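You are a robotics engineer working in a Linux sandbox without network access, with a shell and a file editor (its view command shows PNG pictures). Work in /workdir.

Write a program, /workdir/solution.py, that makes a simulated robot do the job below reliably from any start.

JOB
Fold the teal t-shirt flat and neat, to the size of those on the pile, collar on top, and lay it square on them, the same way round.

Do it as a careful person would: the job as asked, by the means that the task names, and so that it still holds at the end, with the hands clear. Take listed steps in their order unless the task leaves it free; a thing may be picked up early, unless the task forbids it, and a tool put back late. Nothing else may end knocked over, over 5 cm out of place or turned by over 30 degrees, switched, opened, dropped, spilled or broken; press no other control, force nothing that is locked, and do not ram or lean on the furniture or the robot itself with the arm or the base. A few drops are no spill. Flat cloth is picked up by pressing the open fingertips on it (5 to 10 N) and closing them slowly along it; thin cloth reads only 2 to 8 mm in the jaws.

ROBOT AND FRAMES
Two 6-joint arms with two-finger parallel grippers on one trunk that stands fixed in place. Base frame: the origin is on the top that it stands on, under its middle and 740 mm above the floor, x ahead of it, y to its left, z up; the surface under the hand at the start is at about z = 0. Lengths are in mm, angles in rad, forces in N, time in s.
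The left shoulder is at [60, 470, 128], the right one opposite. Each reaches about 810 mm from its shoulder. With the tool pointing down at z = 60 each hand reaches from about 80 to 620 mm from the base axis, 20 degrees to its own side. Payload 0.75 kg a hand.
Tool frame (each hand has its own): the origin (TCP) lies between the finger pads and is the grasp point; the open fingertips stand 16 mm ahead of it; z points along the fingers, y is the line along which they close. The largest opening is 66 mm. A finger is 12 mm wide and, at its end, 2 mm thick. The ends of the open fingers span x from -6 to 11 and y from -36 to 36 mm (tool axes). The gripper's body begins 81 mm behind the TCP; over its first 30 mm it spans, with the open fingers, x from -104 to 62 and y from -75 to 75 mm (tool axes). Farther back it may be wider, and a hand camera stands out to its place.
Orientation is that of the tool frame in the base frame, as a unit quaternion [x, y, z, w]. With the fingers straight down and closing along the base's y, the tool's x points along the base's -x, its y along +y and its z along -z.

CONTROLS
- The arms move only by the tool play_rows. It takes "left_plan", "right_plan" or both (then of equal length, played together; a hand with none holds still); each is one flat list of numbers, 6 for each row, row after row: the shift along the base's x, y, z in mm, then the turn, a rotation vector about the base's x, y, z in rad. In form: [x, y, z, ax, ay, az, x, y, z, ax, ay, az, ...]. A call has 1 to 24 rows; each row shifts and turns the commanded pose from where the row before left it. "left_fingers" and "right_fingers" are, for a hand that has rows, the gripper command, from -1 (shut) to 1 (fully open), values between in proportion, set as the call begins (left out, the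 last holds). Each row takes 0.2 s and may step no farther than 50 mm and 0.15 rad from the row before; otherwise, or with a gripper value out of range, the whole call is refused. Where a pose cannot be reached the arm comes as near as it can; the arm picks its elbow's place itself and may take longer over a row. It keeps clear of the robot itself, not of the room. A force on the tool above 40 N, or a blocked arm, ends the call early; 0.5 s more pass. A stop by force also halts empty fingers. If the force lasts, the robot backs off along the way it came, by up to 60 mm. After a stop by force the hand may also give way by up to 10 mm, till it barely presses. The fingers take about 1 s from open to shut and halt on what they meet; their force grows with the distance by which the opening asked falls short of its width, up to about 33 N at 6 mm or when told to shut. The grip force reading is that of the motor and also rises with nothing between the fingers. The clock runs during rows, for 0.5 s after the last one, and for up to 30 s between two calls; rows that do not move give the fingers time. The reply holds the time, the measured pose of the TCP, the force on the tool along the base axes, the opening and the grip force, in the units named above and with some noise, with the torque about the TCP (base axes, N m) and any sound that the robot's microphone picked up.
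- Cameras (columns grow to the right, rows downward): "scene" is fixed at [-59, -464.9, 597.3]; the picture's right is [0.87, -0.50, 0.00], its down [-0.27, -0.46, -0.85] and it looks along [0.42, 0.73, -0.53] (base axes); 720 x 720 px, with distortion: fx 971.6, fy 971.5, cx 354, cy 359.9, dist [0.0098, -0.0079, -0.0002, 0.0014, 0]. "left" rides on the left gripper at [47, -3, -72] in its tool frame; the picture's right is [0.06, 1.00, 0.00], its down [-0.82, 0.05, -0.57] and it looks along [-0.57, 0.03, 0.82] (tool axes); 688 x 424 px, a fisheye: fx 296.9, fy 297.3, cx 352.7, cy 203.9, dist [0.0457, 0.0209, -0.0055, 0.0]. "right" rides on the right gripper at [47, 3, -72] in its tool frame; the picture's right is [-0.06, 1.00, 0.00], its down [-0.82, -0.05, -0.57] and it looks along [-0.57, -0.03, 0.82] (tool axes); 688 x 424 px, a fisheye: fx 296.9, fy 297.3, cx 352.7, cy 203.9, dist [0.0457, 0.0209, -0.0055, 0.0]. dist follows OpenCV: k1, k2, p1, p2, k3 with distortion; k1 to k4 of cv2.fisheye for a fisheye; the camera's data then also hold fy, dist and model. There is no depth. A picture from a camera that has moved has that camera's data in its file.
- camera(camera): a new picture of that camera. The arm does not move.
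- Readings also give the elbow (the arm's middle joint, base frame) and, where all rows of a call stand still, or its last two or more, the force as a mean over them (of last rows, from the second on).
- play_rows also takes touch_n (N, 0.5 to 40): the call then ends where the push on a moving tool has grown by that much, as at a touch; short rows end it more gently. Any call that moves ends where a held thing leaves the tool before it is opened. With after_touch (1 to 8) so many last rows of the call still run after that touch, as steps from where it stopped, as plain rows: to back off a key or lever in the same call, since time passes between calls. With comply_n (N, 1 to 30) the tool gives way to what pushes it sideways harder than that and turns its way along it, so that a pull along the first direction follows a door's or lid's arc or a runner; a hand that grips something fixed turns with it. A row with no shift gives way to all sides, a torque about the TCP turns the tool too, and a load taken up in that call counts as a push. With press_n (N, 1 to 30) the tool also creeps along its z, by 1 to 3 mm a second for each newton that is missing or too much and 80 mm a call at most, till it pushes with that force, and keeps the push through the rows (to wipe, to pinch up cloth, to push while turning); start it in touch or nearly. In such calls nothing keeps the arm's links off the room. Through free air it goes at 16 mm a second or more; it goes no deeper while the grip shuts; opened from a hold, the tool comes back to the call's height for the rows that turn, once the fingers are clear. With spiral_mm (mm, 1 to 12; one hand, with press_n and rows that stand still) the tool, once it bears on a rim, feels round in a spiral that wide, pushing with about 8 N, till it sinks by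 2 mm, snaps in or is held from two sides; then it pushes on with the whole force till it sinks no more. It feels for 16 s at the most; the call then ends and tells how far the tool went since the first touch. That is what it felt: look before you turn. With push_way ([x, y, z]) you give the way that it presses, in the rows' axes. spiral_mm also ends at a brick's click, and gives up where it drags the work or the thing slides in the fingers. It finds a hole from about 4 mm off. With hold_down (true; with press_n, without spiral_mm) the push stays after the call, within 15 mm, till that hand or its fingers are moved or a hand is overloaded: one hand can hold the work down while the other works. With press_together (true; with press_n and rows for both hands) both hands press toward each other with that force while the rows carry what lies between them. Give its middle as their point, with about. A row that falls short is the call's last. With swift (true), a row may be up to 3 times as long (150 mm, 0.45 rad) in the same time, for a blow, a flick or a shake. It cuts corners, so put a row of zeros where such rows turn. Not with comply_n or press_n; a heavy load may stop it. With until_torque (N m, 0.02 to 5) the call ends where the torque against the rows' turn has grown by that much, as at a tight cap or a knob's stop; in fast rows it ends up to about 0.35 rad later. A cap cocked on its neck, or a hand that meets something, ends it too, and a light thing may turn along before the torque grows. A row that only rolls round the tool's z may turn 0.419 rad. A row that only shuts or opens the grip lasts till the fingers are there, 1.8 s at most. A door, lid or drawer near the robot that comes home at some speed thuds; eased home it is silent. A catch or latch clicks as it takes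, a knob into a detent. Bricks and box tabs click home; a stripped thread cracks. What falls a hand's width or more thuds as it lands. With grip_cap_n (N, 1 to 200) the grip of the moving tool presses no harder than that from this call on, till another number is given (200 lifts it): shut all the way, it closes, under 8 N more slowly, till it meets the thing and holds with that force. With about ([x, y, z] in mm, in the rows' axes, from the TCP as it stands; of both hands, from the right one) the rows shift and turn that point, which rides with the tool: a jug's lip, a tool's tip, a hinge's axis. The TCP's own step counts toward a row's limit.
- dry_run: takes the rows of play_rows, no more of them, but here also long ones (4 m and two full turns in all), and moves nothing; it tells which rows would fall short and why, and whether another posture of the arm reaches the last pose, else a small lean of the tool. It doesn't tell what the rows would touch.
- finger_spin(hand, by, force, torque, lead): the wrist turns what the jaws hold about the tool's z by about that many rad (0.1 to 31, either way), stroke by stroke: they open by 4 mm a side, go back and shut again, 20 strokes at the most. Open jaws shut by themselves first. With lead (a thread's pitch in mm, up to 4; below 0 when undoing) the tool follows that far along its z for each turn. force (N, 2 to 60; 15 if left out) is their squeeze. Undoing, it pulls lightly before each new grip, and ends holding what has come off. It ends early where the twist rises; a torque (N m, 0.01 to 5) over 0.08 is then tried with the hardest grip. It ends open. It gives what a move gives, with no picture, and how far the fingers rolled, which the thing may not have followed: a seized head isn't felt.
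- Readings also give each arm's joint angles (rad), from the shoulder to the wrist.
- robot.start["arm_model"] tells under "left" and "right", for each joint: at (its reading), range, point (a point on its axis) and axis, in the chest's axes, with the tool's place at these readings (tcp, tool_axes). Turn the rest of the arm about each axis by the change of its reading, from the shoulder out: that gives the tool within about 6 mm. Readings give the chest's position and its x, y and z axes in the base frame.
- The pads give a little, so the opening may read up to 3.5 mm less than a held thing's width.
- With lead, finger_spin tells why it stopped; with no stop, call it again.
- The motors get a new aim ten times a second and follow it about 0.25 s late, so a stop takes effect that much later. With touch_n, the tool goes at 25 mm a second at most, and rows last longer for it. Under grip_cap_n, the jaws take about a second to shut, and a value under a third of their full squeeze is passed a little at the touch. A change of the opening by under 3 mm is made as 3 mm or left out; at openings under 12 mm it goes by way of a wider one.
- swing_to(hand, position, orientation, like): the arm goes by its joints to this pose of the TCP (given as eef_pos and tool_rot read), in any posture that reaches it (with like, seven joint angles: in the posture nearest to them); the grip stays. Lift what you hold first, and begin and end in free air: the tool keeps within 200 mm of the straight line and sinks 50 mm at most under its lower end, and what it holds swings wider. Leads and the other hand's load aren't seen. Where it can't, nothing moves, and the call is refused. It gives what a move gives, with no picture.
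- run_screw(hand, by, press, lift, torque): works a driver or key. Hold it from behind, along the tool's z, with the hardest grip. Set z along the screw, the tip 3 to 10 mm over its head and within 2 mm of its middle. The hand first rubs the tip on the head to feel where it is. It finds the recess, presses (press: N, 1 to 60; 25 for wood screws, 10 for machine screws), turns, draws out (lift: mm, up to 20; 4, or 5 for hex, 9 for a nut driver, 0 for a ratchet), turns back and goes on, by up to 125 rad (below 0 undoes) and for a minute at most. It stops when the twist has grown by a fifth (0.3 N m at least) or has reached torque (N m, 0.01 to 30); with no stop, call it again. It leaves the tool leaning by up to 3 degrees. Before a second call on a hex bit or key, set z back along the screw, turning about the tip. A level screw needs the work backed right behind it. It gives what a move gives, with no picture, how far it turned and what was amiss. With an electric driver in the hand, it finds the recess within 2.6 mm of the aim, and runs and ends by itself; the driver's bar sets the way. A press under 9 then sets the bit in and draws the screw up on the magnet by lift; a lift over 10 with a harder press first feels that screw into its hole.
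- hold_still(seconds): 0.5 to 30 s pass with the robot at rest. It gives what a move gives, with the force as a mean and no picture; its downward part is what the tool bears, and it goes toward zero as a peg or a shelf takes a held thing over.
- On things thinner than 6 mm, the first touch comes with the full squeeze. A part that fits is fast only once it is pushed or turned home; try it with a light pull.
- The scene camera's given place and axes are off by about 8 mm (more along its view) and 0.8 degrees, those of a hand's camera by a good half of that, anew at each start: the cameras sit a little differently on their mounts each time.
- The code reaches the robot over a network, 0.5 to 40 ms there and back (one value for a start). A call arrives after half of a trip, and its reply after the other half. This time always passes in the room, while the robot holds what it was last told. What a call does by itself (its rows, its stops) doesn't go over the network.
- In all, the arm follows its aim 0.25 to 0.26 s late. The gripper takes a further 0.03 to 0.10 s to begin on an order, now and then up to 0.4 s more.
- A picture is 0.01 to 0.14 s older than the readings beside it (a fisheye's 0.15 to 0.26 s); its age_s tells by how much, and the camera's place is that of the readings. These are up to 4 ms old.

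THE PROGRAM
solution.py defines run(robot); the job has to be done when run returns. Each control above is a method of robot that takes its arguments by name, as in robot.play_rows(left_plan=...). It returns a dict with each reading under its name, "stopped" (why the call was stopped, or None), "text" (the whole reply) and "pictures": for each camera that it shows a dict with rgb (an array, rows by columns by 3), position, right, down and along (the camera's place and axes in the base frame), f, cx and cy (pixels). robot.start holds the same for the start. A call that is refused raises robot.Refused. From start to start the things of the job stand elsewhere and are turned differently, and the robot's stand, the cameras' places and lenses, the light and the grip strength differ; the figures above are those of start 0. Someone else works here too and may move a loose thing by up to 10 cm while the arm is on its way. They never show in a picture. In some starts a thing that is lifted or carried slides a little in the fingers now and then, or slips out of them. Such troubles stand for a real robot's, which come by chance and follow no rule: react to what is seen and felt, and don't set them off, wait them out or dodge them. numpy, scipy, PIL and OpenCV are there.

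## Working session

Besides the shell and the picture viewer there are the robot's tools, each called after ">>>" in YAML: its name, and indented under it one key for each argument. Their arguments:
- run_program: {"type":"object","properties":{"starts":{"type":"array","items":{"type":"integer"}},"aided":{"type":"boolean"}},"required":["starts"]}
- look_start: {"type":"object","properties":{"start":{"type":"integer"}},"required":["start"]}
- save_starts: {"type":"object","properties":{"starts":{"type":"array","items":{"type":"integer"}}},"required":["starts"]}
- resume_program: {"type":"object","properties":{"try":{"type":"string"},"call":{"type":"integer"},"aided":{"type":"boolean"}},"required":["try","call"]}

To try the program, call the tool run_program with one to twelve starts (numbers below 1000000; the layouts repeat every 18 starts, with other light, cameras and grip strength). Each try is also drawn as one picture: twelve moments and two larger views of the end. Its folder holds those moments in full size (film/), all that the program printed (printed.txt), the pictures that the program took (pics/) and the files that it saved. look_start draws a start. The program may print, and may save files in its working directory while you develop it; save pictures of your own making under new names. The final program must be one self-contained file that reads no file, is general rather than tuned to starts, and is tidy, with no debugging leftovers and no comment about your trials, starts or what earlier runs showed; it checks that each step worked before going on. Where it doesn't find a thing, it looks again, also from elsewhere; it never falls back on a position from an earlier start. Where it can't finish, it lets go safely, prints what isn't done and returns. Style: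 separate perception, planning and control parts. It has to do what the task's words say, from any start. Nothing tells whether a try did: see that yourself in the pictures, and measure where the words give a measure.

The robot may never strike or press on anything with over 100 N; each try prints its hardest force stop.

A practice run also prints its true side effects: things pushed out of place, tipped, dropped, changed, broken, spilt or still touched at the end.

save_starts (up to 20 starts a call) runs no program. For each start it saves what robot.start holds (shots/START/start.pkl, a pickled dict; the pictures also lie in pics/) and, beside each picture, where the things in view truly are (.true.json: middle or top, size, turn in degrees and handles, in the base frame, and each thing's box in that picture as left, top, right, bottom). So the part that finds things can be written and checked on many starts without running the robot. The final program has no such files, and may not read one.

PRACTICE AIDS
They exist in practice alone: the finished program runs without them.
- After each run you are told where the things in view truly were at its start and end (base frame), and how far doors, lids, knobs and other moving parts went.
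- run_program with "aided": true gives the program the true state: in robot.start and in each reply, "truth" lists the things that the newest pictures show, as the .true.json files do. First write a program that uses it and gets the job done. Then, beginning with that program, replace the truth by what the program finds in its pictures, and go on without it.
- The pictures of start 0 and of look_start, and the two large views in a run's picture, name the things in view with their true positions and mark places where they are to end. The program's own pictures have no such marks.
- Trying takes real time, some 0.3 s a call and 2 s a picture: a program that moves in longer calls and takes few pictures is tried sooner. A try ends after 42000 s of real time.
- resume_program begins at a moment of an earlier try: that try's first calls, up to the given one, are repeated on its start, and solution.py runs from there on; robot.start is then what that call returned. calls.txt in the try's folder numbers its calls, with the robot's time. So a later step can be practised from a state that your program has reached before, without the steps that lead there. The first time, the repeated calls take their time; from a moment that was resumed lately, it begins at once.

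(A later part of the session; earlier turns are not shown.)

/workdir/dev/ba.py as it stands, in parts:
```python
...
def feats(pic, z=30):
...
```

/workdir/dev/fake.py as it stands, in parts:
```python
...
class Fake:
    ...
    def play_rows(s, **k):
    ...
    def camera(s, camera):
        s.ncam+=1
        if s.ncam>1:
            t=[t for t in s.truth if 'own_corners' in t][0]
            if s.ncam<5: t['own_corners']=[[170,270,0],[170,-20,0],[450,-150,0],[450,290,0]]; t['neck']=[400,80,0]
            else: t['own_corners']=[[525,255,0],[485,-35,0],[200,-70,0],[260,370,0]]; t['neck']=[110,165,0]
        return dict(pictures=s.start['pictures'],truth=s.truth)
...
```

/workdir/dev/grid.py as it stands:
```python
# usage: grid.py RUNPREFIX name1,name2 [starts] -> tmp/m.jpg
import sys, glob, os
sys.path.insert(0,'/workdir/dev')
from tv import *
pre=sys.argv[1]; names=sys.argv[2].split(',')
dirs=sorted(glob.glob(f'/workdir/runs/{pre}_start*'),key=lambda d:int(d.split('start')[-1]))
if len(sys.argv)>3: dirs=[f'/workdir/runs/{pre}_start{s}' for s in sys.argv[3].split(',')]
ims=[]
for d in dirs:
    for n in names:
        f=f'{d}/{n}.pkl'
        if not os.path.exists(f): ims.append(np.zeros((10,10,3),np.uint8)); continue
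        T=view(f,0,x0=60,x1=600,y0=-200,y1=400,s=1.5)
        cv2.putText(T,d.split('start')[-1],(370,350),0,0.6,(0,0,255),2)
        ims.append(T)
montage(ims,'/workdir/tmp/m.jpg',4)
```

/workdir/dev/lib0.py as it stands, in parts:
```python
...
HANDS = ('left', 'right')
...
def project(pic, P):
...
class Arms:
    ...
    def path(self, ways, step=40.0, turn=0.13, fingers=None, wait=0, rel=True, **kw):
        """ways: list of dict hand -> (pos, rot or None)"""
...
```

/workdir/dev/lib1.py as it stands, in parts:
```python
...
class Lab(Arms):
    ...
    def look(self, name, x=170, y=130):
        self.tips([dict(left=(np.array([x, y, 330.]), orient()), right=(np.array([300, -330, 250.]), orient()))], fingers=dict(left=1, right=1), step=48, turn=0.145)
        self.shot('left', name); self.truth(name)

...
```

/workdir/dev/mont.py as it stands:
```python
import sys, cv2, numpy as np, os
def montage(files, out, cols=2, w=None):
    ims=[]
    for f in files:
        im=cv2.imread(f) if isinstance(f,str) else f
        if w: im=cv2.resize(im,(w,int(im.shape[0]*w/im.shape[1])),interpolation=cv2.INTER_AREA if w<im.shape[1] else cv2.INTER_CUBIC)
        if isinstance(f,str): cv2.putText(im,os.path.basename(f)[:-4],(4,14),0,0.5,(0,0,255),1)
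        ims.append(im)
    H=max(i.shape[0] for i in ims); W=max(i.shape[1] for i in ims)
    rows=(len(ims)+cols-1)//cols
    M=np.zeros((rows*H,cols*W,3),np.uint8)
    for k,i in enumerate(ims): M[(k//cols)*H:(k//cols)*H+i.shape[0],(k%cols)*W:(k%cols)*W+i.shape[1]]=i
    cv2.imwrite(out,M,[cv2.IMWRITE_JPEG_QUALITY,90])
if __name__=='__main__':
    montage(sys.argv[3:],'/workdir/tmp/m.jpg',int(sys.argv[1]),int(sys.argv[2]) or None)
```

View /workdir/tmp/m.jpg

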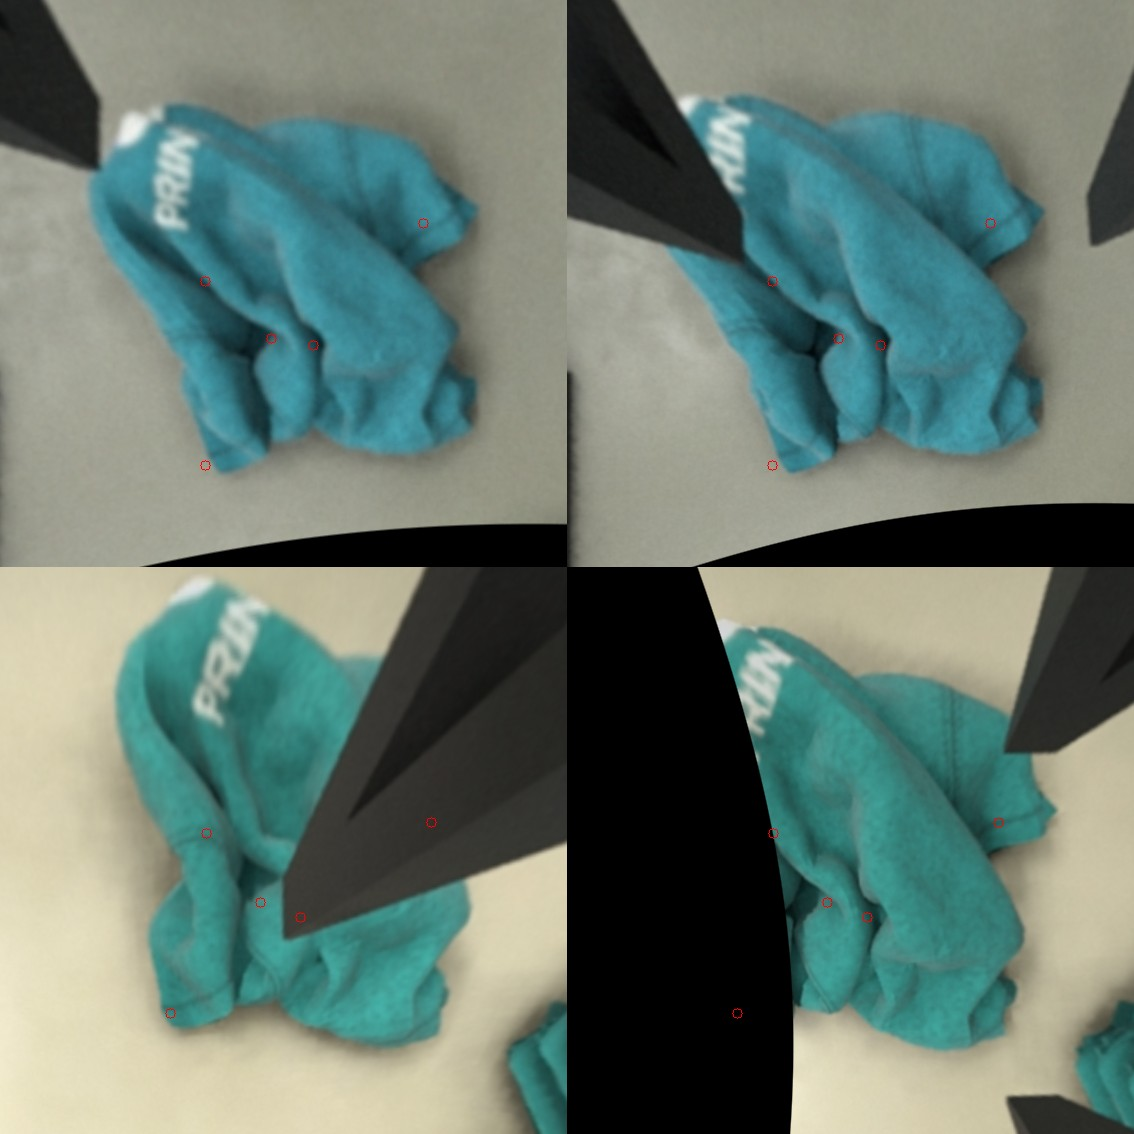

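```bash
cd /workdir; cat > dev/cal2.py <<'E'
import sys; sys.path.insert(0,'/workdir/dev')
from ba import *
def load(folder):
    files=sorted(f for f in glob.glob(folder+'/c_*.pkl') if 'scene' not in f)
    D=[pickle.load(open(f,'rb')) for f in files]
    for d,f in zip(D,files):
        d['h']=0 if 'left' in f else 1; d['tcp']=np.array(d['reply'][HANDS[d['h']]+'_eef_pos']); d['F']=feats(d['pic']); d['name']=f[-12:-4]
    return D
def fit(D,srot=.5,spos=2.,verbose=False):
    bf=cv2.BFMatcher(); I,J,A,B=[],[],[],[]
    for i,j in itertools.combinations(range(len(D)),2):
        Fi,Fj=D[i]['F'],D[j]['F']
        if np.linalg.norm(D[i]['pic']['position']-D[j]['pic']['position'])<40: continue
        ms=[m for m,n in bf.knnMatch(Fi[2],Fj[2],k=2) if m.distance<0.7*n.distance and np.linalg.norm(Fi[0][m.queryIdx]-Fj[0][m.trainIdx])<110]
        for m in ms: I.append(i);J.append(j);A.append(Fi[1][m.queryIdx]);B.append(Fj[1][m.trainIdx])
    I,J,A,B=map(np.array,(I,J,A,B)); n=len(D)
    H=np.array([d['h'] for d in D]); T=np.array([d['tcp'] for d in D]); C=np.array([d['pic']['position'] for d in D])
    sig=np.r_[np.tile([4,4,4,3,3,3.],(2,1)),np.tile([srot]*3+[spos]*3,(n,1))]
    def tri(x):
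        v=x.reshape(-1,6)*sig; v=v[H]+v[2:]
        R=Rot.from_rotvec(v[:,:3],degrees=True); c=T+R.apply(C-T)+v[:,3:]; R=R.as_matrix()
        a=np.einsum('nij,nj->ni',R[I],A); b=np.einsum('nij,nj->ni',R[J],B)
        w=c[J]-c[I]; ab=(a*b).sum(1); wa=(w*a).sum(1); wb=(w*b).sum(1)
        s=(wa-ab*wb)/(1-ab**2+1e-9); t=(ab*wa-wb)/(1-ab**2+1e-9)
        nn=np.cross(a,w); nn/=np.linalg.norm(nn,axis=1)[:,None]+1e-9
        n2=np.cross(b,w); n2/=np.linalg.norm(n2,axis=1)[:,None]+1e-9
        return 150*((nn*b).sum(1)-(n2*a).sum(1)), (c[I]+a*s[:,None]+c[J]+b*t[:,None])/2
    x=np.zeros(sig.size)
    for sc in (10,4,2,1,.6):
        def res(x):
            e=tri(x)[0]; return np.r_[np.sign(e)*np.sqrt(np.log1p((e/sc)**2))*1.5,x]
        x=least_squares(res,x,max_nfev=15).x
    e,P=tri(x); ok=abs(e)<1
    v=x.reshape(-1,6)*sig
    print(len(e),ok.sum(),'L',v[0],'R',v[1], 'z pct',np.percentile(P[ok,2],[5,15,30,50,70,90]))
    if verbose:
        for d,u in zip(D,v[2:]): print(d['name'],u)
    return v,P[ok]
if __name__=='__main__':
  for s in (0,5,8,13):
    D=load(f'/workdir/runs/006_start{s}')
    tr=D[0]['reply']['truth']; print('start',s,[t['top_z'] for t in tr if 'folded' in t['name']],[t['own_corners'][0][2] for t in tr if 'own_corners' in t])
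    t=time.time(); fit(D,verbose=s==8); print(round(time.time()-t))
    for sub in ((0,1,10,12,13,22),(0,3,10,12,15,22),(0,1,3,10,12,13,15,22),(0,1,4,7,12,13,15,22)):
        fit([D[i] for i in sub])
E
python3 dev/cal2.py
```

```text
start 0 [60.0, 39.0, 19.0] [1.0]
4822 3239 L [-1.  -0.8  1.3 -1.4 -5.2 -1.6] R [-0.4 -2.9  0.9  1.4  5.2  1.6] z pct [13.1 38.8 53.1 58.1 60.2 67.5]
20
459 345 L [-1.3 -0.3  1.  -0.2 -2.2 -1.6] R [ 0.8 -3.3  0.7  0.2  2.2  1.6] z pct [21.1 44.8 56.8 60.3 61.9 64.9]
296 214 L [-0.6 -0.4  0.8 -0.2 -2.4 -0.5] R [ 0.8 -3.  -0.   0.2  2.4  0.5] z pct [24.7 47.6 56.7 60.  61.6 66.5]
690 497 L [-1.  -0.5  1.4 -1.  -3.  -1.9] R [ 0.5 -3.5  0.8  1.   3.   1.9] z pct [17.6 41.3 55.  59.3 61.  65. ]
636 436 L [-1.3 -0.2  1.8 -1.3 -3.7 -1.2] R [-0.2 -3.6  0.9  1.3  3.7  1.2] z pct [16.6 37.2 54.7 59.4 61.4 63.8]
start 5 [52.0, 31.0, 12.0] [-6.0]
8370 6276 L [-2.3  3.3  2.9 -2.7  3.4  3.6] R [-0.8  1.9  2.6  2.7 -3.4 -3.6] z pct [ 5.8 37.4 42.7 44.1 45.3 47.7]
21
492 396 L [-2.4  3.   3.3 -0.2  0.2  1.4] R [-2.5 -1.7  3.2  0.2 -0.2 -1.4] z pct [ 4.6 24.8 38.4 40.8 43.  49.2]
555 422 L [-3.4  4.8  2.9 -0.4 -0.3 -0.5] R [-2.4  0.9  3.6  0.4  0.3  0.5] z pct [11.7 37.2 44.4 46.  48.3 52.3]
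1051 813 L [-2.9  4.2  3.  -0.6 -0.8  0.6] R [-2.2  0.4  3.3  0.6  0.8 -0.6] z pct [ 8.9 31.2 43.  44.4 45.9 50.2]
966 757 L [-3.8  2.7  2.7 -2.3  0.  -1. ] R [-2.5  0.9  2.9  2.3 -0.   1. ] z pct [13.5 41.  46.1 47.4 48.4 52. ]
start 8 [54.0, 34.0, 14.0] [-4.0]
6918 4844 L [-1.1  2.2  0.4  3.1  6.1  3.4] R [ 0.8  2.9 -0.7 -3.1 -6.1 -3.4] z pct [-9.5 19.1 37.8 44.1 46.3 50.9]
_left_00 [ 0.2 -0.  -0.5  4.8  0.3  0.8]
_left_01 [ 0.1 -0.2  0.4  3.3 -1.9 -0.7]
_left_02 [ 0.1 -0.7  1.   3.1 -3.5 -2.4]
_left_03 [-0.2 -0.8 -0.6  5.9 -3.8  3.2]
_left_04 [-0.7 -0.3 -0.2 -3.8  2.  -0. ]
_left_05 [-0.2  0.4 -0.3 -0.6  3.8 -0.1]
_left_06 [ 0.3  0.5 -0.2 -3.2  3.6  1.3]
_left_07 [ 0.1  0.5 -0.1 -4.  -0.6  1.2]
_left_08 [ 0.2  0.6 -0.1 -5.5  0.6  2. ]
_left_09 [-0.2  0.3  1.  -0.8  2.6 -3.3]
_left_10 [ 0.   0.3 -0.1  1.1 -0.7 -2. ]
_left_11 [ 0.3 -0.7 -0.4  1.2  0.4  1.4]
right_00 [-1.2 -0.4  0.9 -0.4 -3.4 -0.3]
right_01 [-1.1  0.  -0.5  0.2 -1.6 -0.7]
right_02 [-1.2 -0.6 -1.5  0.3 -1.3 -1.7]
right_03 [ 0.7 -1.1  0.9  1.9 -4.   1.6]
right_04 [ 1.5 -0.4  0.4 -3.9  3.9  1.7]
right_05 [0.7 0.3 0.6 1.2 0.6 1. ]
right_06 [-0.1  0.7  0.5  3.3  1.3 -0.4]
right_07 [ 0.8  0.7 -0.5 -1.6  1.2  0.4]
right_08 [ 0.   1.1 -0.7 -0.7  1.2 -0.8]
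right_09 [ 0.9  0.1 -1.2 -0.7  2.1 -0.1]
right_10 [-0.  -0.   0.3 -1.5  0.3 -1.3]
right_11 [-1.1 -0.3  0.9  0.5 -3.1 -0.9]
23
734 560 L [-1.2  1.4  0.6  2.2  2.6  2.2] R [-0.6  2.4 -0.3 -2.2 -2.6 -2.2] z pct [-6.6 16.6 42.8 48.9 51.7 55.7]
571 442 L [-1.5  3.4  0.9  3.2  2.7  1.8] R [ 0.4  3.1  0.9 -3.2 -2.7 -1.8] z pct [-1.6 36.7 47.7 52.2 55.  60.1]
1304 996 L [-1.3  2.6  1.   2.3  2.9  2.6] R [ 0.1  2.9  0.5 -2.3 -2.9 -2.6] z pct [-0.9 26.3 44.4 49.9 52.5 56.6]
1140 841 L [-1.3  2.   1.3  0.4  5.3  2.7] R [-0.1  2.2  0.5 -0.4 -5.3 -2.7] z pct [-1.6 21.  39.9 45.4 47.8 51.1]
start 13 [59.0, 39.0, 19.0] [1.0]
6565 4228 L [ 1.  -3.   0.7 -0.6 -0.7  0.1] R [-0.8 -0.2 -0.4  0.6  0.7 -0.1] z pct [ 1.6 24.6 41.  47.4 49.7 57.3]
25
623 414 L [ 0.7 -1.6  0.9  1.1  1.8  2.1] R [-2.   0.1 -0.8 -1.1 -1.8 -2.1] z pct [-16.8   5.3  30.3  36.1  38.4  61.3]
446 282 L [ 0.8 -4.   0.5  1.6  3.7 -1.2] R [-0.5 -1.3 -1.  -1.6 -3.7  1.2] z pct [-9.2 13.5 33.6 39.2 41.  49. ]
1001 635 L [ 0.2 -2.8  1.   2.3  2.7 -2. ] R [-1.3 -1.4 -0.2 -2.3 -2.7  2. ] z pct [-10.7   6.7  26.9  41.   43.8  50. ]
1024 647 L [ 0.7 -2.9  0.   2.2  0.  -0.3] R [-0.2 -0.5 -1.2 -2.2 -0.   0.3] z pct [ 1.6 23.4 40.3 47.4 49.3 56.7]
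```

```bash
cd /workdir; python3 - <<'E'
import sys,json; sys.path.insert(0,'dev')
from tv import *
np.set_printoptions(suppress=True,precision=1,linewidth=150)
ims=[]
for s in range(18):
    st=pickle.load(open(f'shots/{s}/start.pkl','rb'))
    for h in HANDS:
        p=st['pictures'][h]; R=Rot.from_quat(st[h+'_tool_rot']); t=np.array(st[h+'_eef_pos'])
        if s<5: print(s,h,R.inv().apply(p['position']-t),np.round(R.inv().apply(p['along']),2)*100,round(p['f'],1),round(p['cx'],1),round(p['cy'],1))
        if s<6:
            im=p['rgb'][...,::-1].copy(); im=cv2.resize(im,None,fx=2,fy=2,interpolation=cv2.INTER_CUBIC)
            for q in [(-6,33,16),(6,33,16),(-6,-33,16),(6,-33,16)]:
                uv=project(p,t+R.apply(q)); cv2.circle(im,tuple(int(2*v+.5) for v in uv),3,(0,0,255),1)
            ims.append(im[200:440,420:1020])
montage(ims,'tmp/m.jpg',2)
E
```

```text
0 left [ 47.   -1.3 -70.4] [-57.   4.  82.] 296.9 352.7 203.9
0 right [ 47.3   1.7 -71.2] [-57.  -3.  82.] 296.9 352.7 203.9
1 left [ 47.   -1.4 -70.6] [-57.   4.  82.] 296.9 352.7 203.9
1 right [ 47.3   1.8 -71. ] [-57.  -3.  82.] 296.9 352.7 203.9
2 left [ 47.2  -1.4 -70.8] [-57.   3.  82.] 296.9 352.7 203.9
2 right [ 46.8   1.5 -71.3] [-57.  -3.  82.] 296.9 352.7 203.9
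3 left [ 47.2  -1.  -70.6] [-57.   4.  82.] 296.9 352.7 203.9
3 right [ 47.4   1.7 -71.2] [-57.  -3.  82.] 296.9 352.7 203.9
4 left [ 47.2  -1.3 -70.4] [-57.   4.  82.] 296.9 352.7 203.9
4 right [ 47.1   1.7 -71.1] [-57.  -3.  82.] 296.9 352.7 203.9
```

View /workdir/tmp/m.jpg

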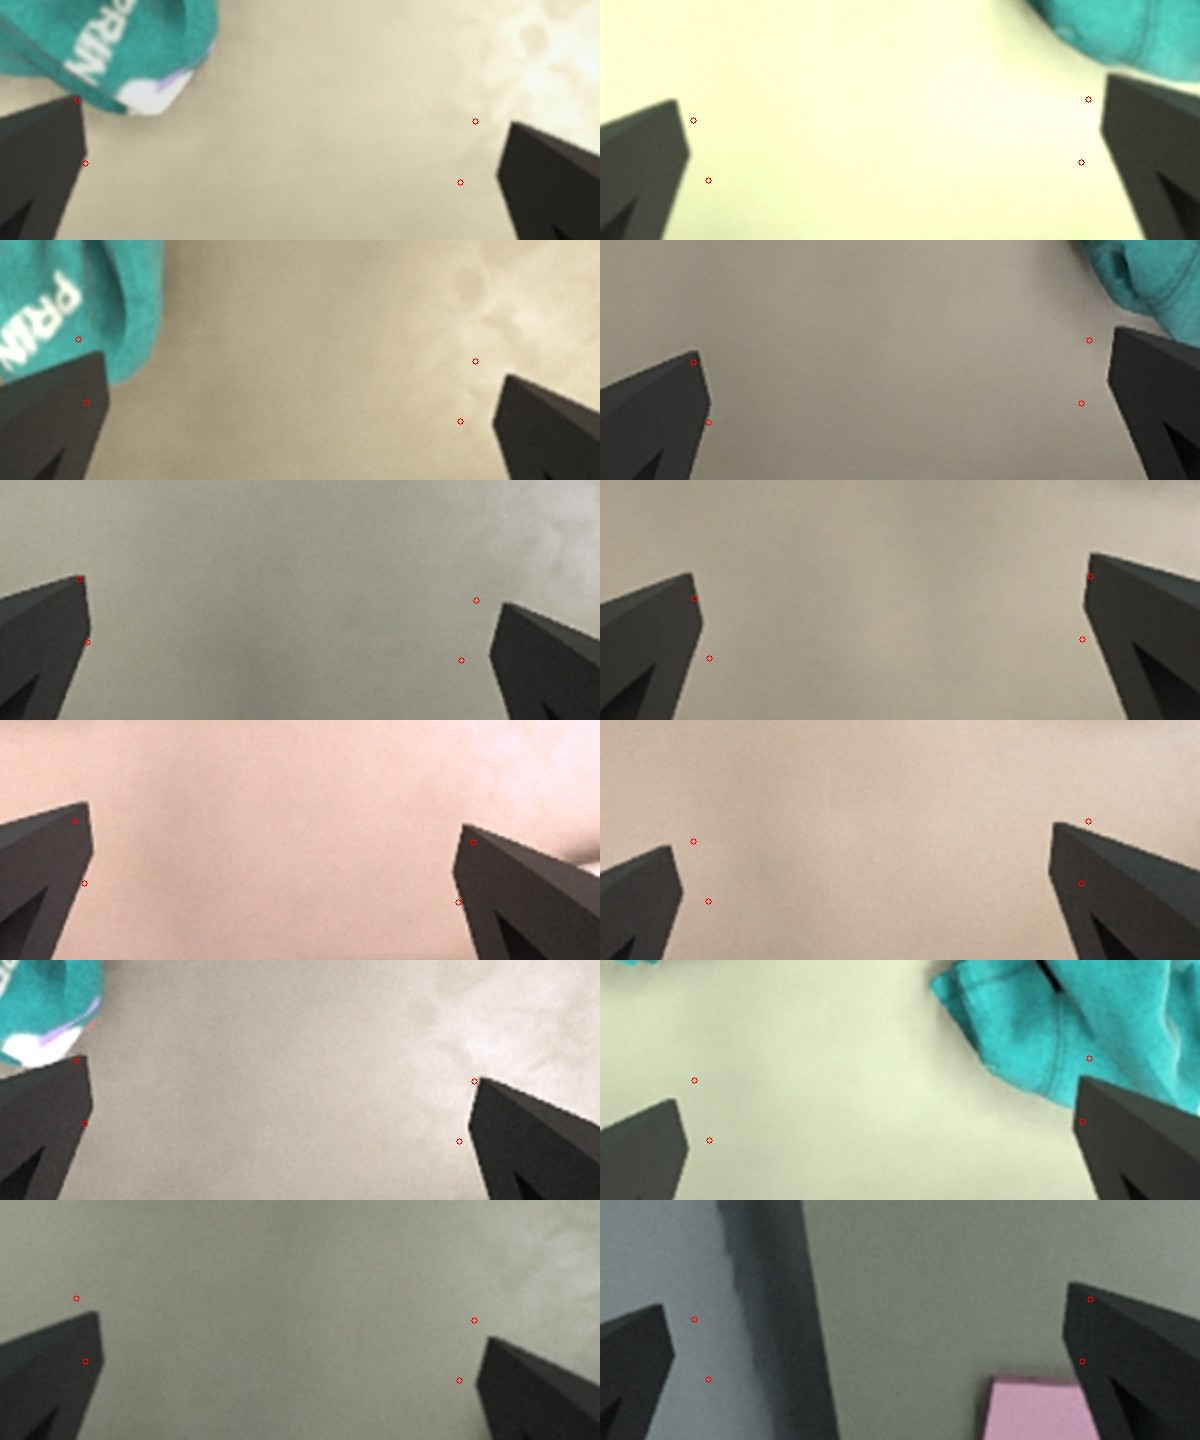

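```bash
cd /workdir; python3 dev/grid.py 007 B
```

```text
(no output)
```

View /workdir/tmp/m.jpg

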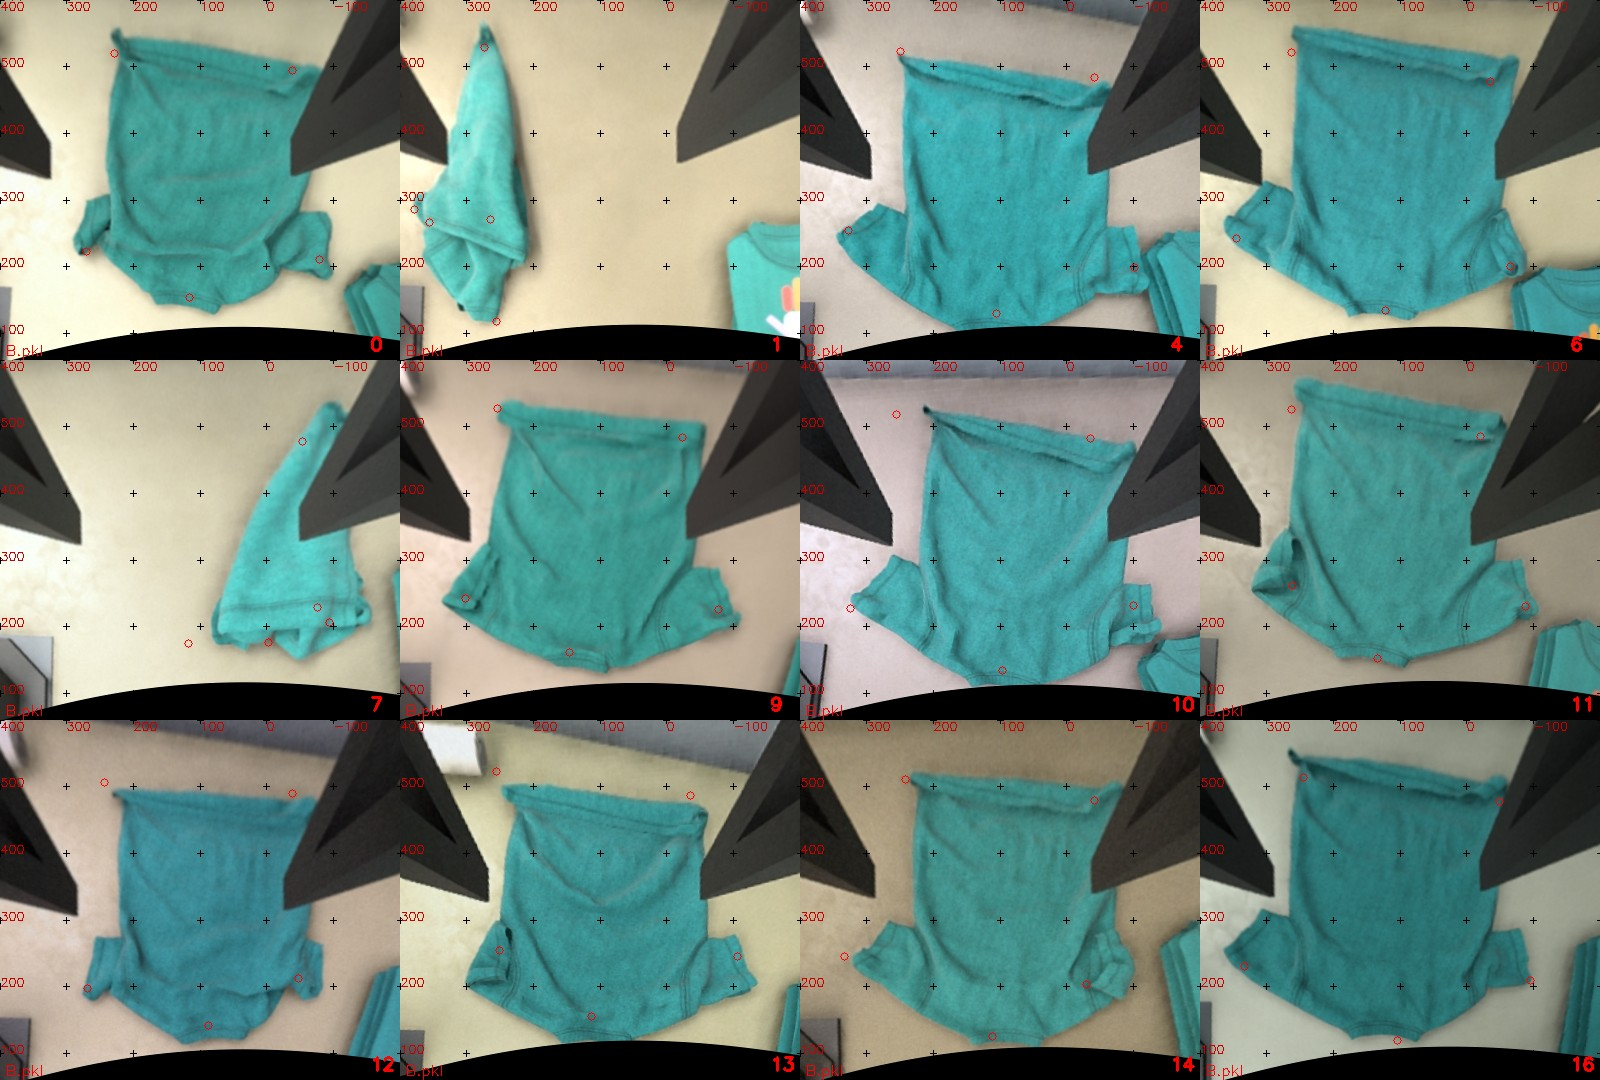

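```bash
cd /workdir; python3 - <<'E'
import pickle,numpy as np
st=pickle.load(open('shots/0/start.pkl','rb'))
print(st.keys())
for h in ('left','right'):
    m=st['arm_model'][h]
    print(m if h=='left' else '')
print({k:(v if k!='rgb' else None) for k,v in st['pictures']['left'].items()})
E
python3 - <<'E'
import cv2,sys
sys.path.insert(0,'/workdir/dev')
from mont import montage
import glob
fs=sorted(glob.glob('/workdir/shots/*/pics/000_scene.png'),key=lambda f:int(f.split('/')[-3]))
montage([cv2.imread(f) for f in fs[1:13]],'/workdir/tmp/m.jpg',4,450)
E
```

```text
dict_keys(['stopped', 'text', 't', 'left_eef_pos', 'left_tool_rot', 'left_force', 'left_wrist_torque', 'left_finger_gap', 'left_finger_force', 'left_joint angles', 'left_elbow', 'right_eef_pos', 'right_tool_rot', 'right_force', 'right_wrist_torque', 'right_finger_gap', 'right_finger_force', 'right_joint angles', 'right_elbow', 'chest position', 'chest axes', 'pictures', 'arm_model'])
{'at': [0.8861, 0.18727, 0.0, 1.21405, -0.0007, 1.75685, 0.88157], 'range': [[-3.05433, 3.05433], [-1.81514, 1.22173], [0.0, 0.0], [0.03491, 3.10669], [-3.05433, 3.05433], [-1.8326, 2.19911], [-3.05433, 3.05433]], 'point': [[60.0, 470.0, -48.0], [60.0, 470.0, 0.0], [60.0, 470.0, 0.0], [132.3, 381.4, 283.7], [257.0, 228.7, 317.4], [319.3, 152.4, 334.3], [318.3, 153.7, 229.6]], 'axis': [[0.0, 0.0, -1.0], [0.7746, 0.6324, 0.0], [0.0, 0.0, 0.0], [0.7746, 0.6324, 0.0], [-0.6233, 0.7636, -0.1687], [0.7746, 0.6325, 0.0006], [0.01, -0.0132, 0.9999]], 'slides': [False, False, False, False, False, False, False], 'tcp': [317.4, 155.0, 134.6], 'tool_axes': [[-1.0, 0.0036, 0.0093], [0.0038, 0.9999, 0.0132], [-0.0092, 0.0132, -0.9999]]}

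{'position': array([270.8, 152.9, 333.4]), 'right': array([-0.0568,  0.9982,  0.0158]), 'down': array([0.8219, 0.0377, 0.5684]), 'along': array([ 0.5668,  0.0453, -0.8226]), 'f': 296.9, 'cx': 352.7, 'cy': 203.9, 'fy': 297.3, 'dist': array([ 0.0457,  0.0209, -0.0055,  0.    ]), 'model': 'fisheye', 'age_s': 0.242, 'rgb': None}
```

View /workdir/tmp/m.jpg

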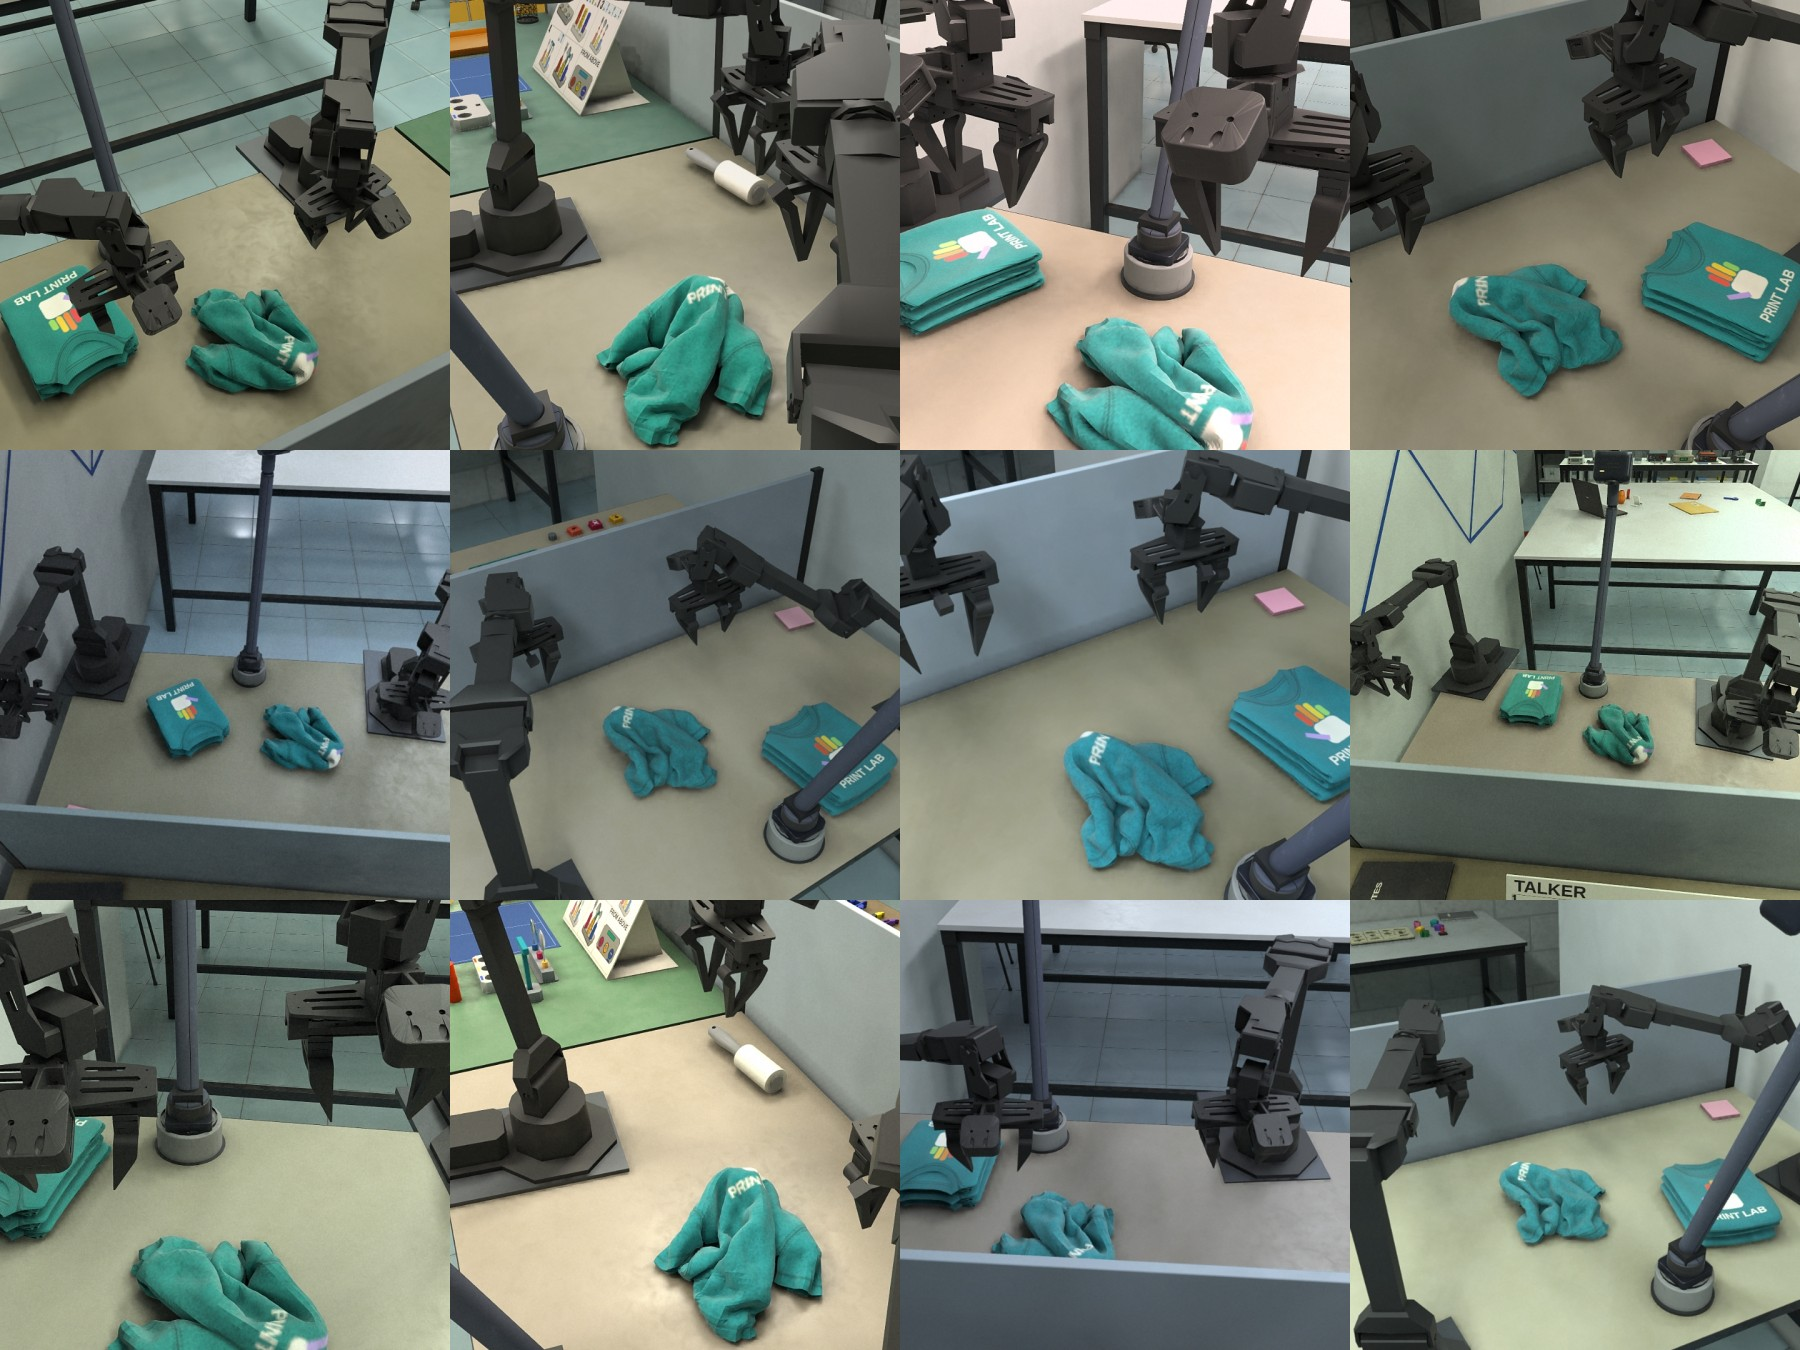

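```bash
mkdir -p /workdir/dev/src; cd /workdir/dev/src
cat > 00_head.py <<'E'
"""Fold the crumpled t-shirt like those on the pile and lay it on them.

Lengths are in mm, angles in degrees, all in the base frame unless said otherwise.
"""
import itertools
import math
from dataclasses import dataclass, field, replace

import cv2
import numpy as np
from scipy import ndimage
from scipy.optimize import least_squares
from scipy.spatial.transform import Rotation as Rot

HANDS = ('left', 'right')
TIP = 16.0  # the fingertips stand this far ahead of the TCP
UP = np.array([0.0, 0.0, 1.0])


class Trouble(Exception):
    """A step did not work out; the job goes on from a new look."""


def unit(v):
    return np.asarray(v, float) / (np.linalg.norm(v, axis=-1, keepdims=True) + 1e-9)


def heading(v):
    return math.degrees(math.atan2(v[1], v[0]))


def towards(angle):
    return np.array([math.cos(math.radians(angle)), math.sin(math.radians(angle))])


def left_of(v):
    return np.array([-v[1], v[0]])


def wrap(angle):
    return (angle + 180) % 360 - 180


def distance(a, b):
    return float(np.linalg.norm(np.subtract(a, b)))


@dataclass
class Frame:
    """A place and a direction on the table: a ahead along it, b to its left."""
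    origin: np.ndarray
    angle: float

    @property
    def ahead(self):
        return towards(self.angle)

    @property
    def left(self):
        return left_of(self.ahead)

    def point(self, a, b=0.0):
        return self.origin + np.multiply.outer(a, self.ahead) + np.multiply.outer(b, self.left)

    def local(self, points):
        return (np.asarray(points)[..., :2] - self.origin) @ np.c_[self.ahead, self.left]


@dataclass
class Pile:
    """The top shirt of the pile; its frame lies in its middle and points to the collar."""
    frame: Frame
    length: float
    width: float
    top: float
    look: np.ndarray = None


@dataclass
class Room:
    """What is known of the surroundings; the wall's frame lies at its foot and points into it."""
    table: float = 0.0
    wall: Frame = field(default_factory=lambda: Frame(np.array([530.0, 0.0]), 0.0))
    pile: Pile = None

E
cat > 30_planning.py <<'E'

# ---------------------------------------------------------------- planning: arm postures

SHOULDER = {'left': np.array([60.0, 470.0, 128.0]), 'right': np.array([60.0, -470.0, 128.0])}
UPPER_ARM, FOREARM, WRIST = 305.9, 300.0, 199.8
DOWN = Rot.from_quat([0, 1, 0, 0])
YAW_MIDDLE = {'left': -55.0, 'right': 55.0}  # the wrist rolls half a turn either way from about here
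HAND_BALLS = np.array([  # x, y, z, radius in tool axes: fingers, body, both cameras, wrist
    [0, -22, -50, 20], [0, 22, -50, 20], [0, -48, -96, 30], [0, 48, -96, 30], [44, 0, -88, 22],
    [-55, 0, -105, 25], [-95, 0, -125, 38], [0, 0, -140, 38], [0, 0, -200, 44]], float)
FOREARM_BALLS = np.array([0.2, 0.4, 0.6, 0.8])
BALL_RADII = np.r_[HAND_BALLS[:, 3], np.full(len(FOREARM_BALLS), 32.0)]
POLE = ((0.0, 60.0, 58.0), (60.0, 120.0, 40.0), (120.0, 900.0, 20.0))  # from z, to z, radius
WALL_HEIGHT = 340.0
SIDE_LIMIT = 560.0
TILTS = np.array([t for t in itertools.product(np.arange(-80, 81, 8.0), repeat=2) if np.hypot(*t) <= 80])
FORBIDDEN = 1000.0


def rotation(yaw, tilt):
    """The tool pointing down, turned by yaw, its fingers then leaned by the vector tilt."""
    yaw, tilt = np.radians(yaw), np.radians(tilt)
    zero = np.zeros_like(yaw)
    lean = Rot.from_rotvec(np.stack([tilt[..., 1], -tilt[..., 0], zero], -1))
    return lean * Rot.from_rotvec(np.stack([zero, zero, yaw], -1)) * DOWN


@dataclass
class Pose:
    """Where the fingertips are and how the tool is turned; at yaw 0 they close along y."""
    tip: np.ndarray
    yaw: float = 0.0
    tilt: np.ndarray = field(default_factory=lambda: np.zeros(2))

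    @classmethod
    def of(cls, hand, tip, rot):
        z = rot.apply(UP)
        tilt = unit(z[:2]) * math.degrees(math.acos(np.clip(-z[2], -1, 1)))
        yaw = heading((rot.inv() * rotation(0.0, tilt)).inv().apply([1, 0, 0]) * [1, -1, 1])
        return cls(tip, YAW_MIDDLE[hand] + wrap(yaw - YAW_MIDDLE[hand]), tilt)

    @property
    def rot(self):
        return rotation(self.yaw, self.tilt)

    def moved(self, shift):
        return replace(self, tip=self.tip + shift)

    def blend(self, other, part):
        return Pose(*(a + (b - a) * part for a, b in
                      ((self.tip, other.tip), (self.yaw, other.yaw), (self.tilt, other.tilt))))


def postures(hand, tip, yaw, tilt):
    """For many tool turns at one tip place: the balls that bound the arm, and how far it is overstrained."""
    tool = rotation(yaw, tilt).as_matrix()
    tcp = tip - TIP * tool[:, :, 2]
    wrist = tcp - WRIST * tool[:, :, 2]
    w = wrist - SHOULDER[hand]
    out, stretch = np.hypot(w[:, 0], w[:, 1]), np.linalg.norm(w, axis=1)
    swing = np.arctan2(w[:, 1], w[:, 0])
    span = np.clip(stretch, 50, UPPER_ARM + FOREARM - 0.01)
    upper = np.arctan2(out, w[:, 2]) - np.arccos((UPPER_ARM ** 2 + span ** 2 - FOREARM ** 2) / (2 * UPPER_ARM * span))
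    fore = np.arctan2(out - UPPER_ARM * np.sin(upper), w[:, 2] - UPPER_ARM * np.cos(upper))
    arm = Rot.from_euler('ZY', np.c_[swing, fore]).as_matrix()
    rest = np.einsum('nji,njk->nik', arm, tool)
    twist = np.arctan2(rest[:, 1, 2], rest[:, 0, 2])
    pitch = np.arccos(np.clip(rest[:, 2, 2], -1, 1))
    roll = np.radians(yaw) - swing
    roll += np.radians(wrap(np.degrees(np.arctan2(rest[:, 2, 1], -rest[:, 2, 0]) - roll)))
    limits = (pitch - 2.08, 0.3 - pitch, abs(twist) - 1.7, abs(roll) - 2.85, upper - 1.4, fore - upper - 2.8)
    strain = np.maximum(stretch - 588, 0) + np.maximum(130 - out, 0) + 100 * np.maximum(limits, 0).sum(0)
    hand_balls = tcp[:, None] + np.einsum('nij,bj->nbi', tool, HAND_BALLS[:, :3])
    arm_balls = wrist[:, None] - FOREARM * FOREARM_BALLS[:, None] * arm[:, None, :, 2]
    return np.concatenate([hand_balls, arm_balls], 1), strain


def room_clearance(room, balls):
    """The least gap between each set of balls and the table, the wall, the pole and the pile."""
    z = balls[..., 2] - room.table
    gaps = [z + 6, SIDE_LIMIT + 20 - abs(balls[..., 1]),
            np.maximum(-room.wall.local(balls)[..., 0], z - WALL_HEIGHT)]
    from_pole = np.hypot(balls[..., 0], balls[..., 1])
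    gaps += [np.hypot(np.maximum(from_pole - radius, 0), np.maximum(z - top, 0)) for _, top, radius in POLE]
    if room.pile:
        pile = room.pile
        outside = np.maximum(abs(pile.frame.local(balls)) - [pile.length / 2, pile.width / 2], 0)
        gaps.append(np.hypot(np.linalg.norm(outside, axis=-1), np.maximum(balls[..., 2] - pile.top, 0)))
    return (np.min(gaps, 0) - BALL_RADII).min(-1)


def crowding(gap):
    return FORBIDDEN * (gap < 8) + 20 * np.maximum(8 - gap, 0) + 0.6 * np.maximum(30 - gap, 0)


def best_poses(room, choices):
    """choices: hand -> (tip, yaws, tilts, costs). Gives the cheapest poses that keep clear, and their cost."""
    rated = {}
    for hand, (tip, yaw, tilt, cost) in choices.items():
        balls, strain = postures(hand, tip, yaw, tilt)
        cost = cost + FORBIDDEN * (strain > 0) + 20 * strain + crowding(room_clearance(room, balls))
        order = np.argsort(cost)
        order = np.r_[order[:40], order[40:600:8]]
        rated[hand] = order, cost[order], balls[order]
    if len(rated) == 1:
        picks, total = [0], next(iter(rated.values()))[1][0]
    else:
        (_, cost_a, balls_a), (_, cost_b, balls_b) = rated.values()
        apart = np.linalg.norm(balls_a[:, None, :, None] - balls_b[None, :, None], axis=-1)
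        cost = cost_a[:, None] + cost_b + crowding((apart - BALL_RADII[:, None] - BALL_RADII).min((2, 3)))
        picks, total = np.unravel_index(cost.argmin(), cost.shape), cost.min()
    poses = {}
    for (hand, (tip, yaw, tilt, _)), pick in zip(choices.items(), picks):
        index = rated[hand][0][pick]
        poses[hand] = Pose(np.asarray(tip, float), float(yaw[index]), tilt[index])
    return poses, float(total)


def free_choices(wish, before=None, twists=(0, -15, 15, -30, 30, -45, 45, -60, 60)):
    """Any turn of the tool, priced by how far it is from the wish and from the pose before."""
    yaw = np.repeat(wish.yaw + np.array(twists, float), len(TILTS))
    tilt = np.tile(TILTS + wish.tilt, (len(twists), 1))
    cost = 0.8 * abs(yaw - wish.yaw) + np.linalg.norm(tilt - wish.tilt, axis=1)
    if before:
        cost += 0.01 * ((yaw - before.yaw) ** 2 + ((tilt - before.tilt) ** 2).sum(1))
    return wish.tip, yaw, tilt, cost


def pinch_choices(tip, yaw, slack):
    """Turns that keep both fingertips level: the tool may lean only about the line along which they close."""
    twist, lean = (g.ravel() for g in np.meshgrid(np.arange(-slack, slack + 1, 5.0), np.arange(-48, 49, 3.0)))
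    turn = np.radians(yaw + twist)
    return tip, yaw + twist, lean[:, None] * np.c_[np.cos(turn), np.sin(turn)], 1.5 * abs(twist) + abs(lean)


def plan_path(room, wishes, start=None):
    """wishes: a list of hand -> Pose. Gives the nearest poses that can be had, and their cost."""
    path, total = [], 0.0
    for wish in wishes:
        before = path[-1] if path else start or {}
        poses, cost = best_poses(room, {h: free_choices(w, before.get(h)) for h, w in wish.items()})
        path.append(poses)
        total += cost
    return path, total

E
cat > 40_control.py <<'E'

# ---------------------------------------------------------------- control

MAX_ROWS = 24
MAX_TURN = 0.14  # rad in one row
FULL_OPENING = 66.0


class Arms:
    """Moves the hands in corrected coordinates: what the cameras showed to be wrong in the readings is taken out."""

    def __init__(self, robot):
        self.robot = robot
        self.reading = robot.start
        self.turn_error = {h: Rot.identity() for h in HANDS}
        self.place_error = {h: np.zeros(3) for h in HANDS}

    def read_tool(self, hand):
        return np.array(self.reading[hand + '_eef_pos'], float), Rot.from_quat(self.reading[hand + '_tool_rot'])

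    def pose(self, hand):
        tcp, rot = self.read_tool(hand)
        rot = self.turn_error[hand] * rot
        return Pose.of(hand, tcp + self.place_error[hand] + TIP * rot.apply(UP), rot)

    def poses(self, hands=HANDS):
        return {h: self.pose(h) for h in hands}

    def gap(self, hand):
        return self.reading[hand + '_finger_gap']

    def rows(self, hand, poses):
        tcp = np.array([p.tip - TIP * p.rot.apply(UP) for p in poses])
        rot = self.turn_error[hand].inv() * Rot.concatenate([p.rot for p in poses])
        return np.c_[np.diff(tcp, axis=0), (rot[1:] * rot[:-1].inv()).as_rotvec()]

    def play(self, rows, opening=None, **how):
        """Plays rows (hand -> array) in as many calls as they need."""
        count = len(next(iter(rows.values())))
        if opening is not None:
            how.update({h + '_fingers': 2 * opening / FULL_OPENING - 1 for h in rows})
        for first in range(0, count, MAX_ROWS):
            plans = {h + '_plan': r[first:first + MAX_ROWS].ravel().tolist() for h, r in rows.items()}
            self.reading = self.robot.play_rows(**plans, **how)
            if self.reading['stopped']:
                raise Trouble('a move was stopped: ' + self.reading['stopped'])

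    def follow(self, path, step=40.0, opening=None, rest=0):
        """Goes from the present poses through path (a list of hand -> Pose), at most step mm a row."""
        hands = list(path[0])
        track = {h: [self.pose(h)] for h in hands}
        for goal in path:
            count = 1
            for h in hands:
                a, b = track[h][-1], goal[h]
                turn = math.radians(math.hypot(b.yaw - a.yaw, distance(a.tilt, b.tilt)))
                turn = max(turn, 1.1 * (b.rot * a.rot.inv()).magnitude())
                count = max(count, math.ceil(distance(a.tip, b.tip) / step), math.ceil(turn / MAX_TURN))
            for h in hands:
                a = track[h][-1]
                track[h] += [a.blend(goal[h], (i + 1) / count) for i in range(count)]
        self.play({h: self.rows(h, t + t[-1:] * rest) for h, t in track.items()}, opening)

    def stand(self, hands, rows, opening=None, **how):
        self.play({h: np.zeros((rows, 6)) for h in hands}, opening, **how)

    def picture(self, hand):
        return self.robot.camera(camera=hand)['pictures'][hand]

E
cd /workdir; python3 - <<'E'
exec(open('dev/src/00_head.py').read()+open('dev/src/30_planning.py').read())
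import time
# round trip
rng=np.random.default_rng(0)
for i in range(5):
    y=rng.uniform(-170,100); t=rng.uniform(-50,50,2); p=Pose.of('left',np.zeros(3),rotation(y,t)); print(round(y,2),round(p.yaw,2),t-p.tilt)
room=Room()
t=time.time()
print(plan_path(room,[dict(left=Pose(np.array([317,155,246.])),right=Pose(np.array([322,-142,211.])))]),time.time()-t)
E
```

```text
1.98 1.98 [-2.94768085e-08 -5.87743401e-08]
-165.54 -165.54 [3.98539477e-08 5.25103871e-08]
-6.21 -6.21 [5.78781290e-08 1.10020508e-08]
82.47 82.47 [ 3.68836055e-08 -5.80673998e-08]
61.5 61.5 [-5.91978448e-08  2.91481328e-08]
([{'left': Pose(tip=array([317., 155., 246.]), yaw=0.0, tilt=array([0., 0.])), 'right': Pose(tip=array([ 322., -142.,  211.]), yaw=0.0, tilt=array([0., 0.]))}], 0.0) 0.15965843200683594
```

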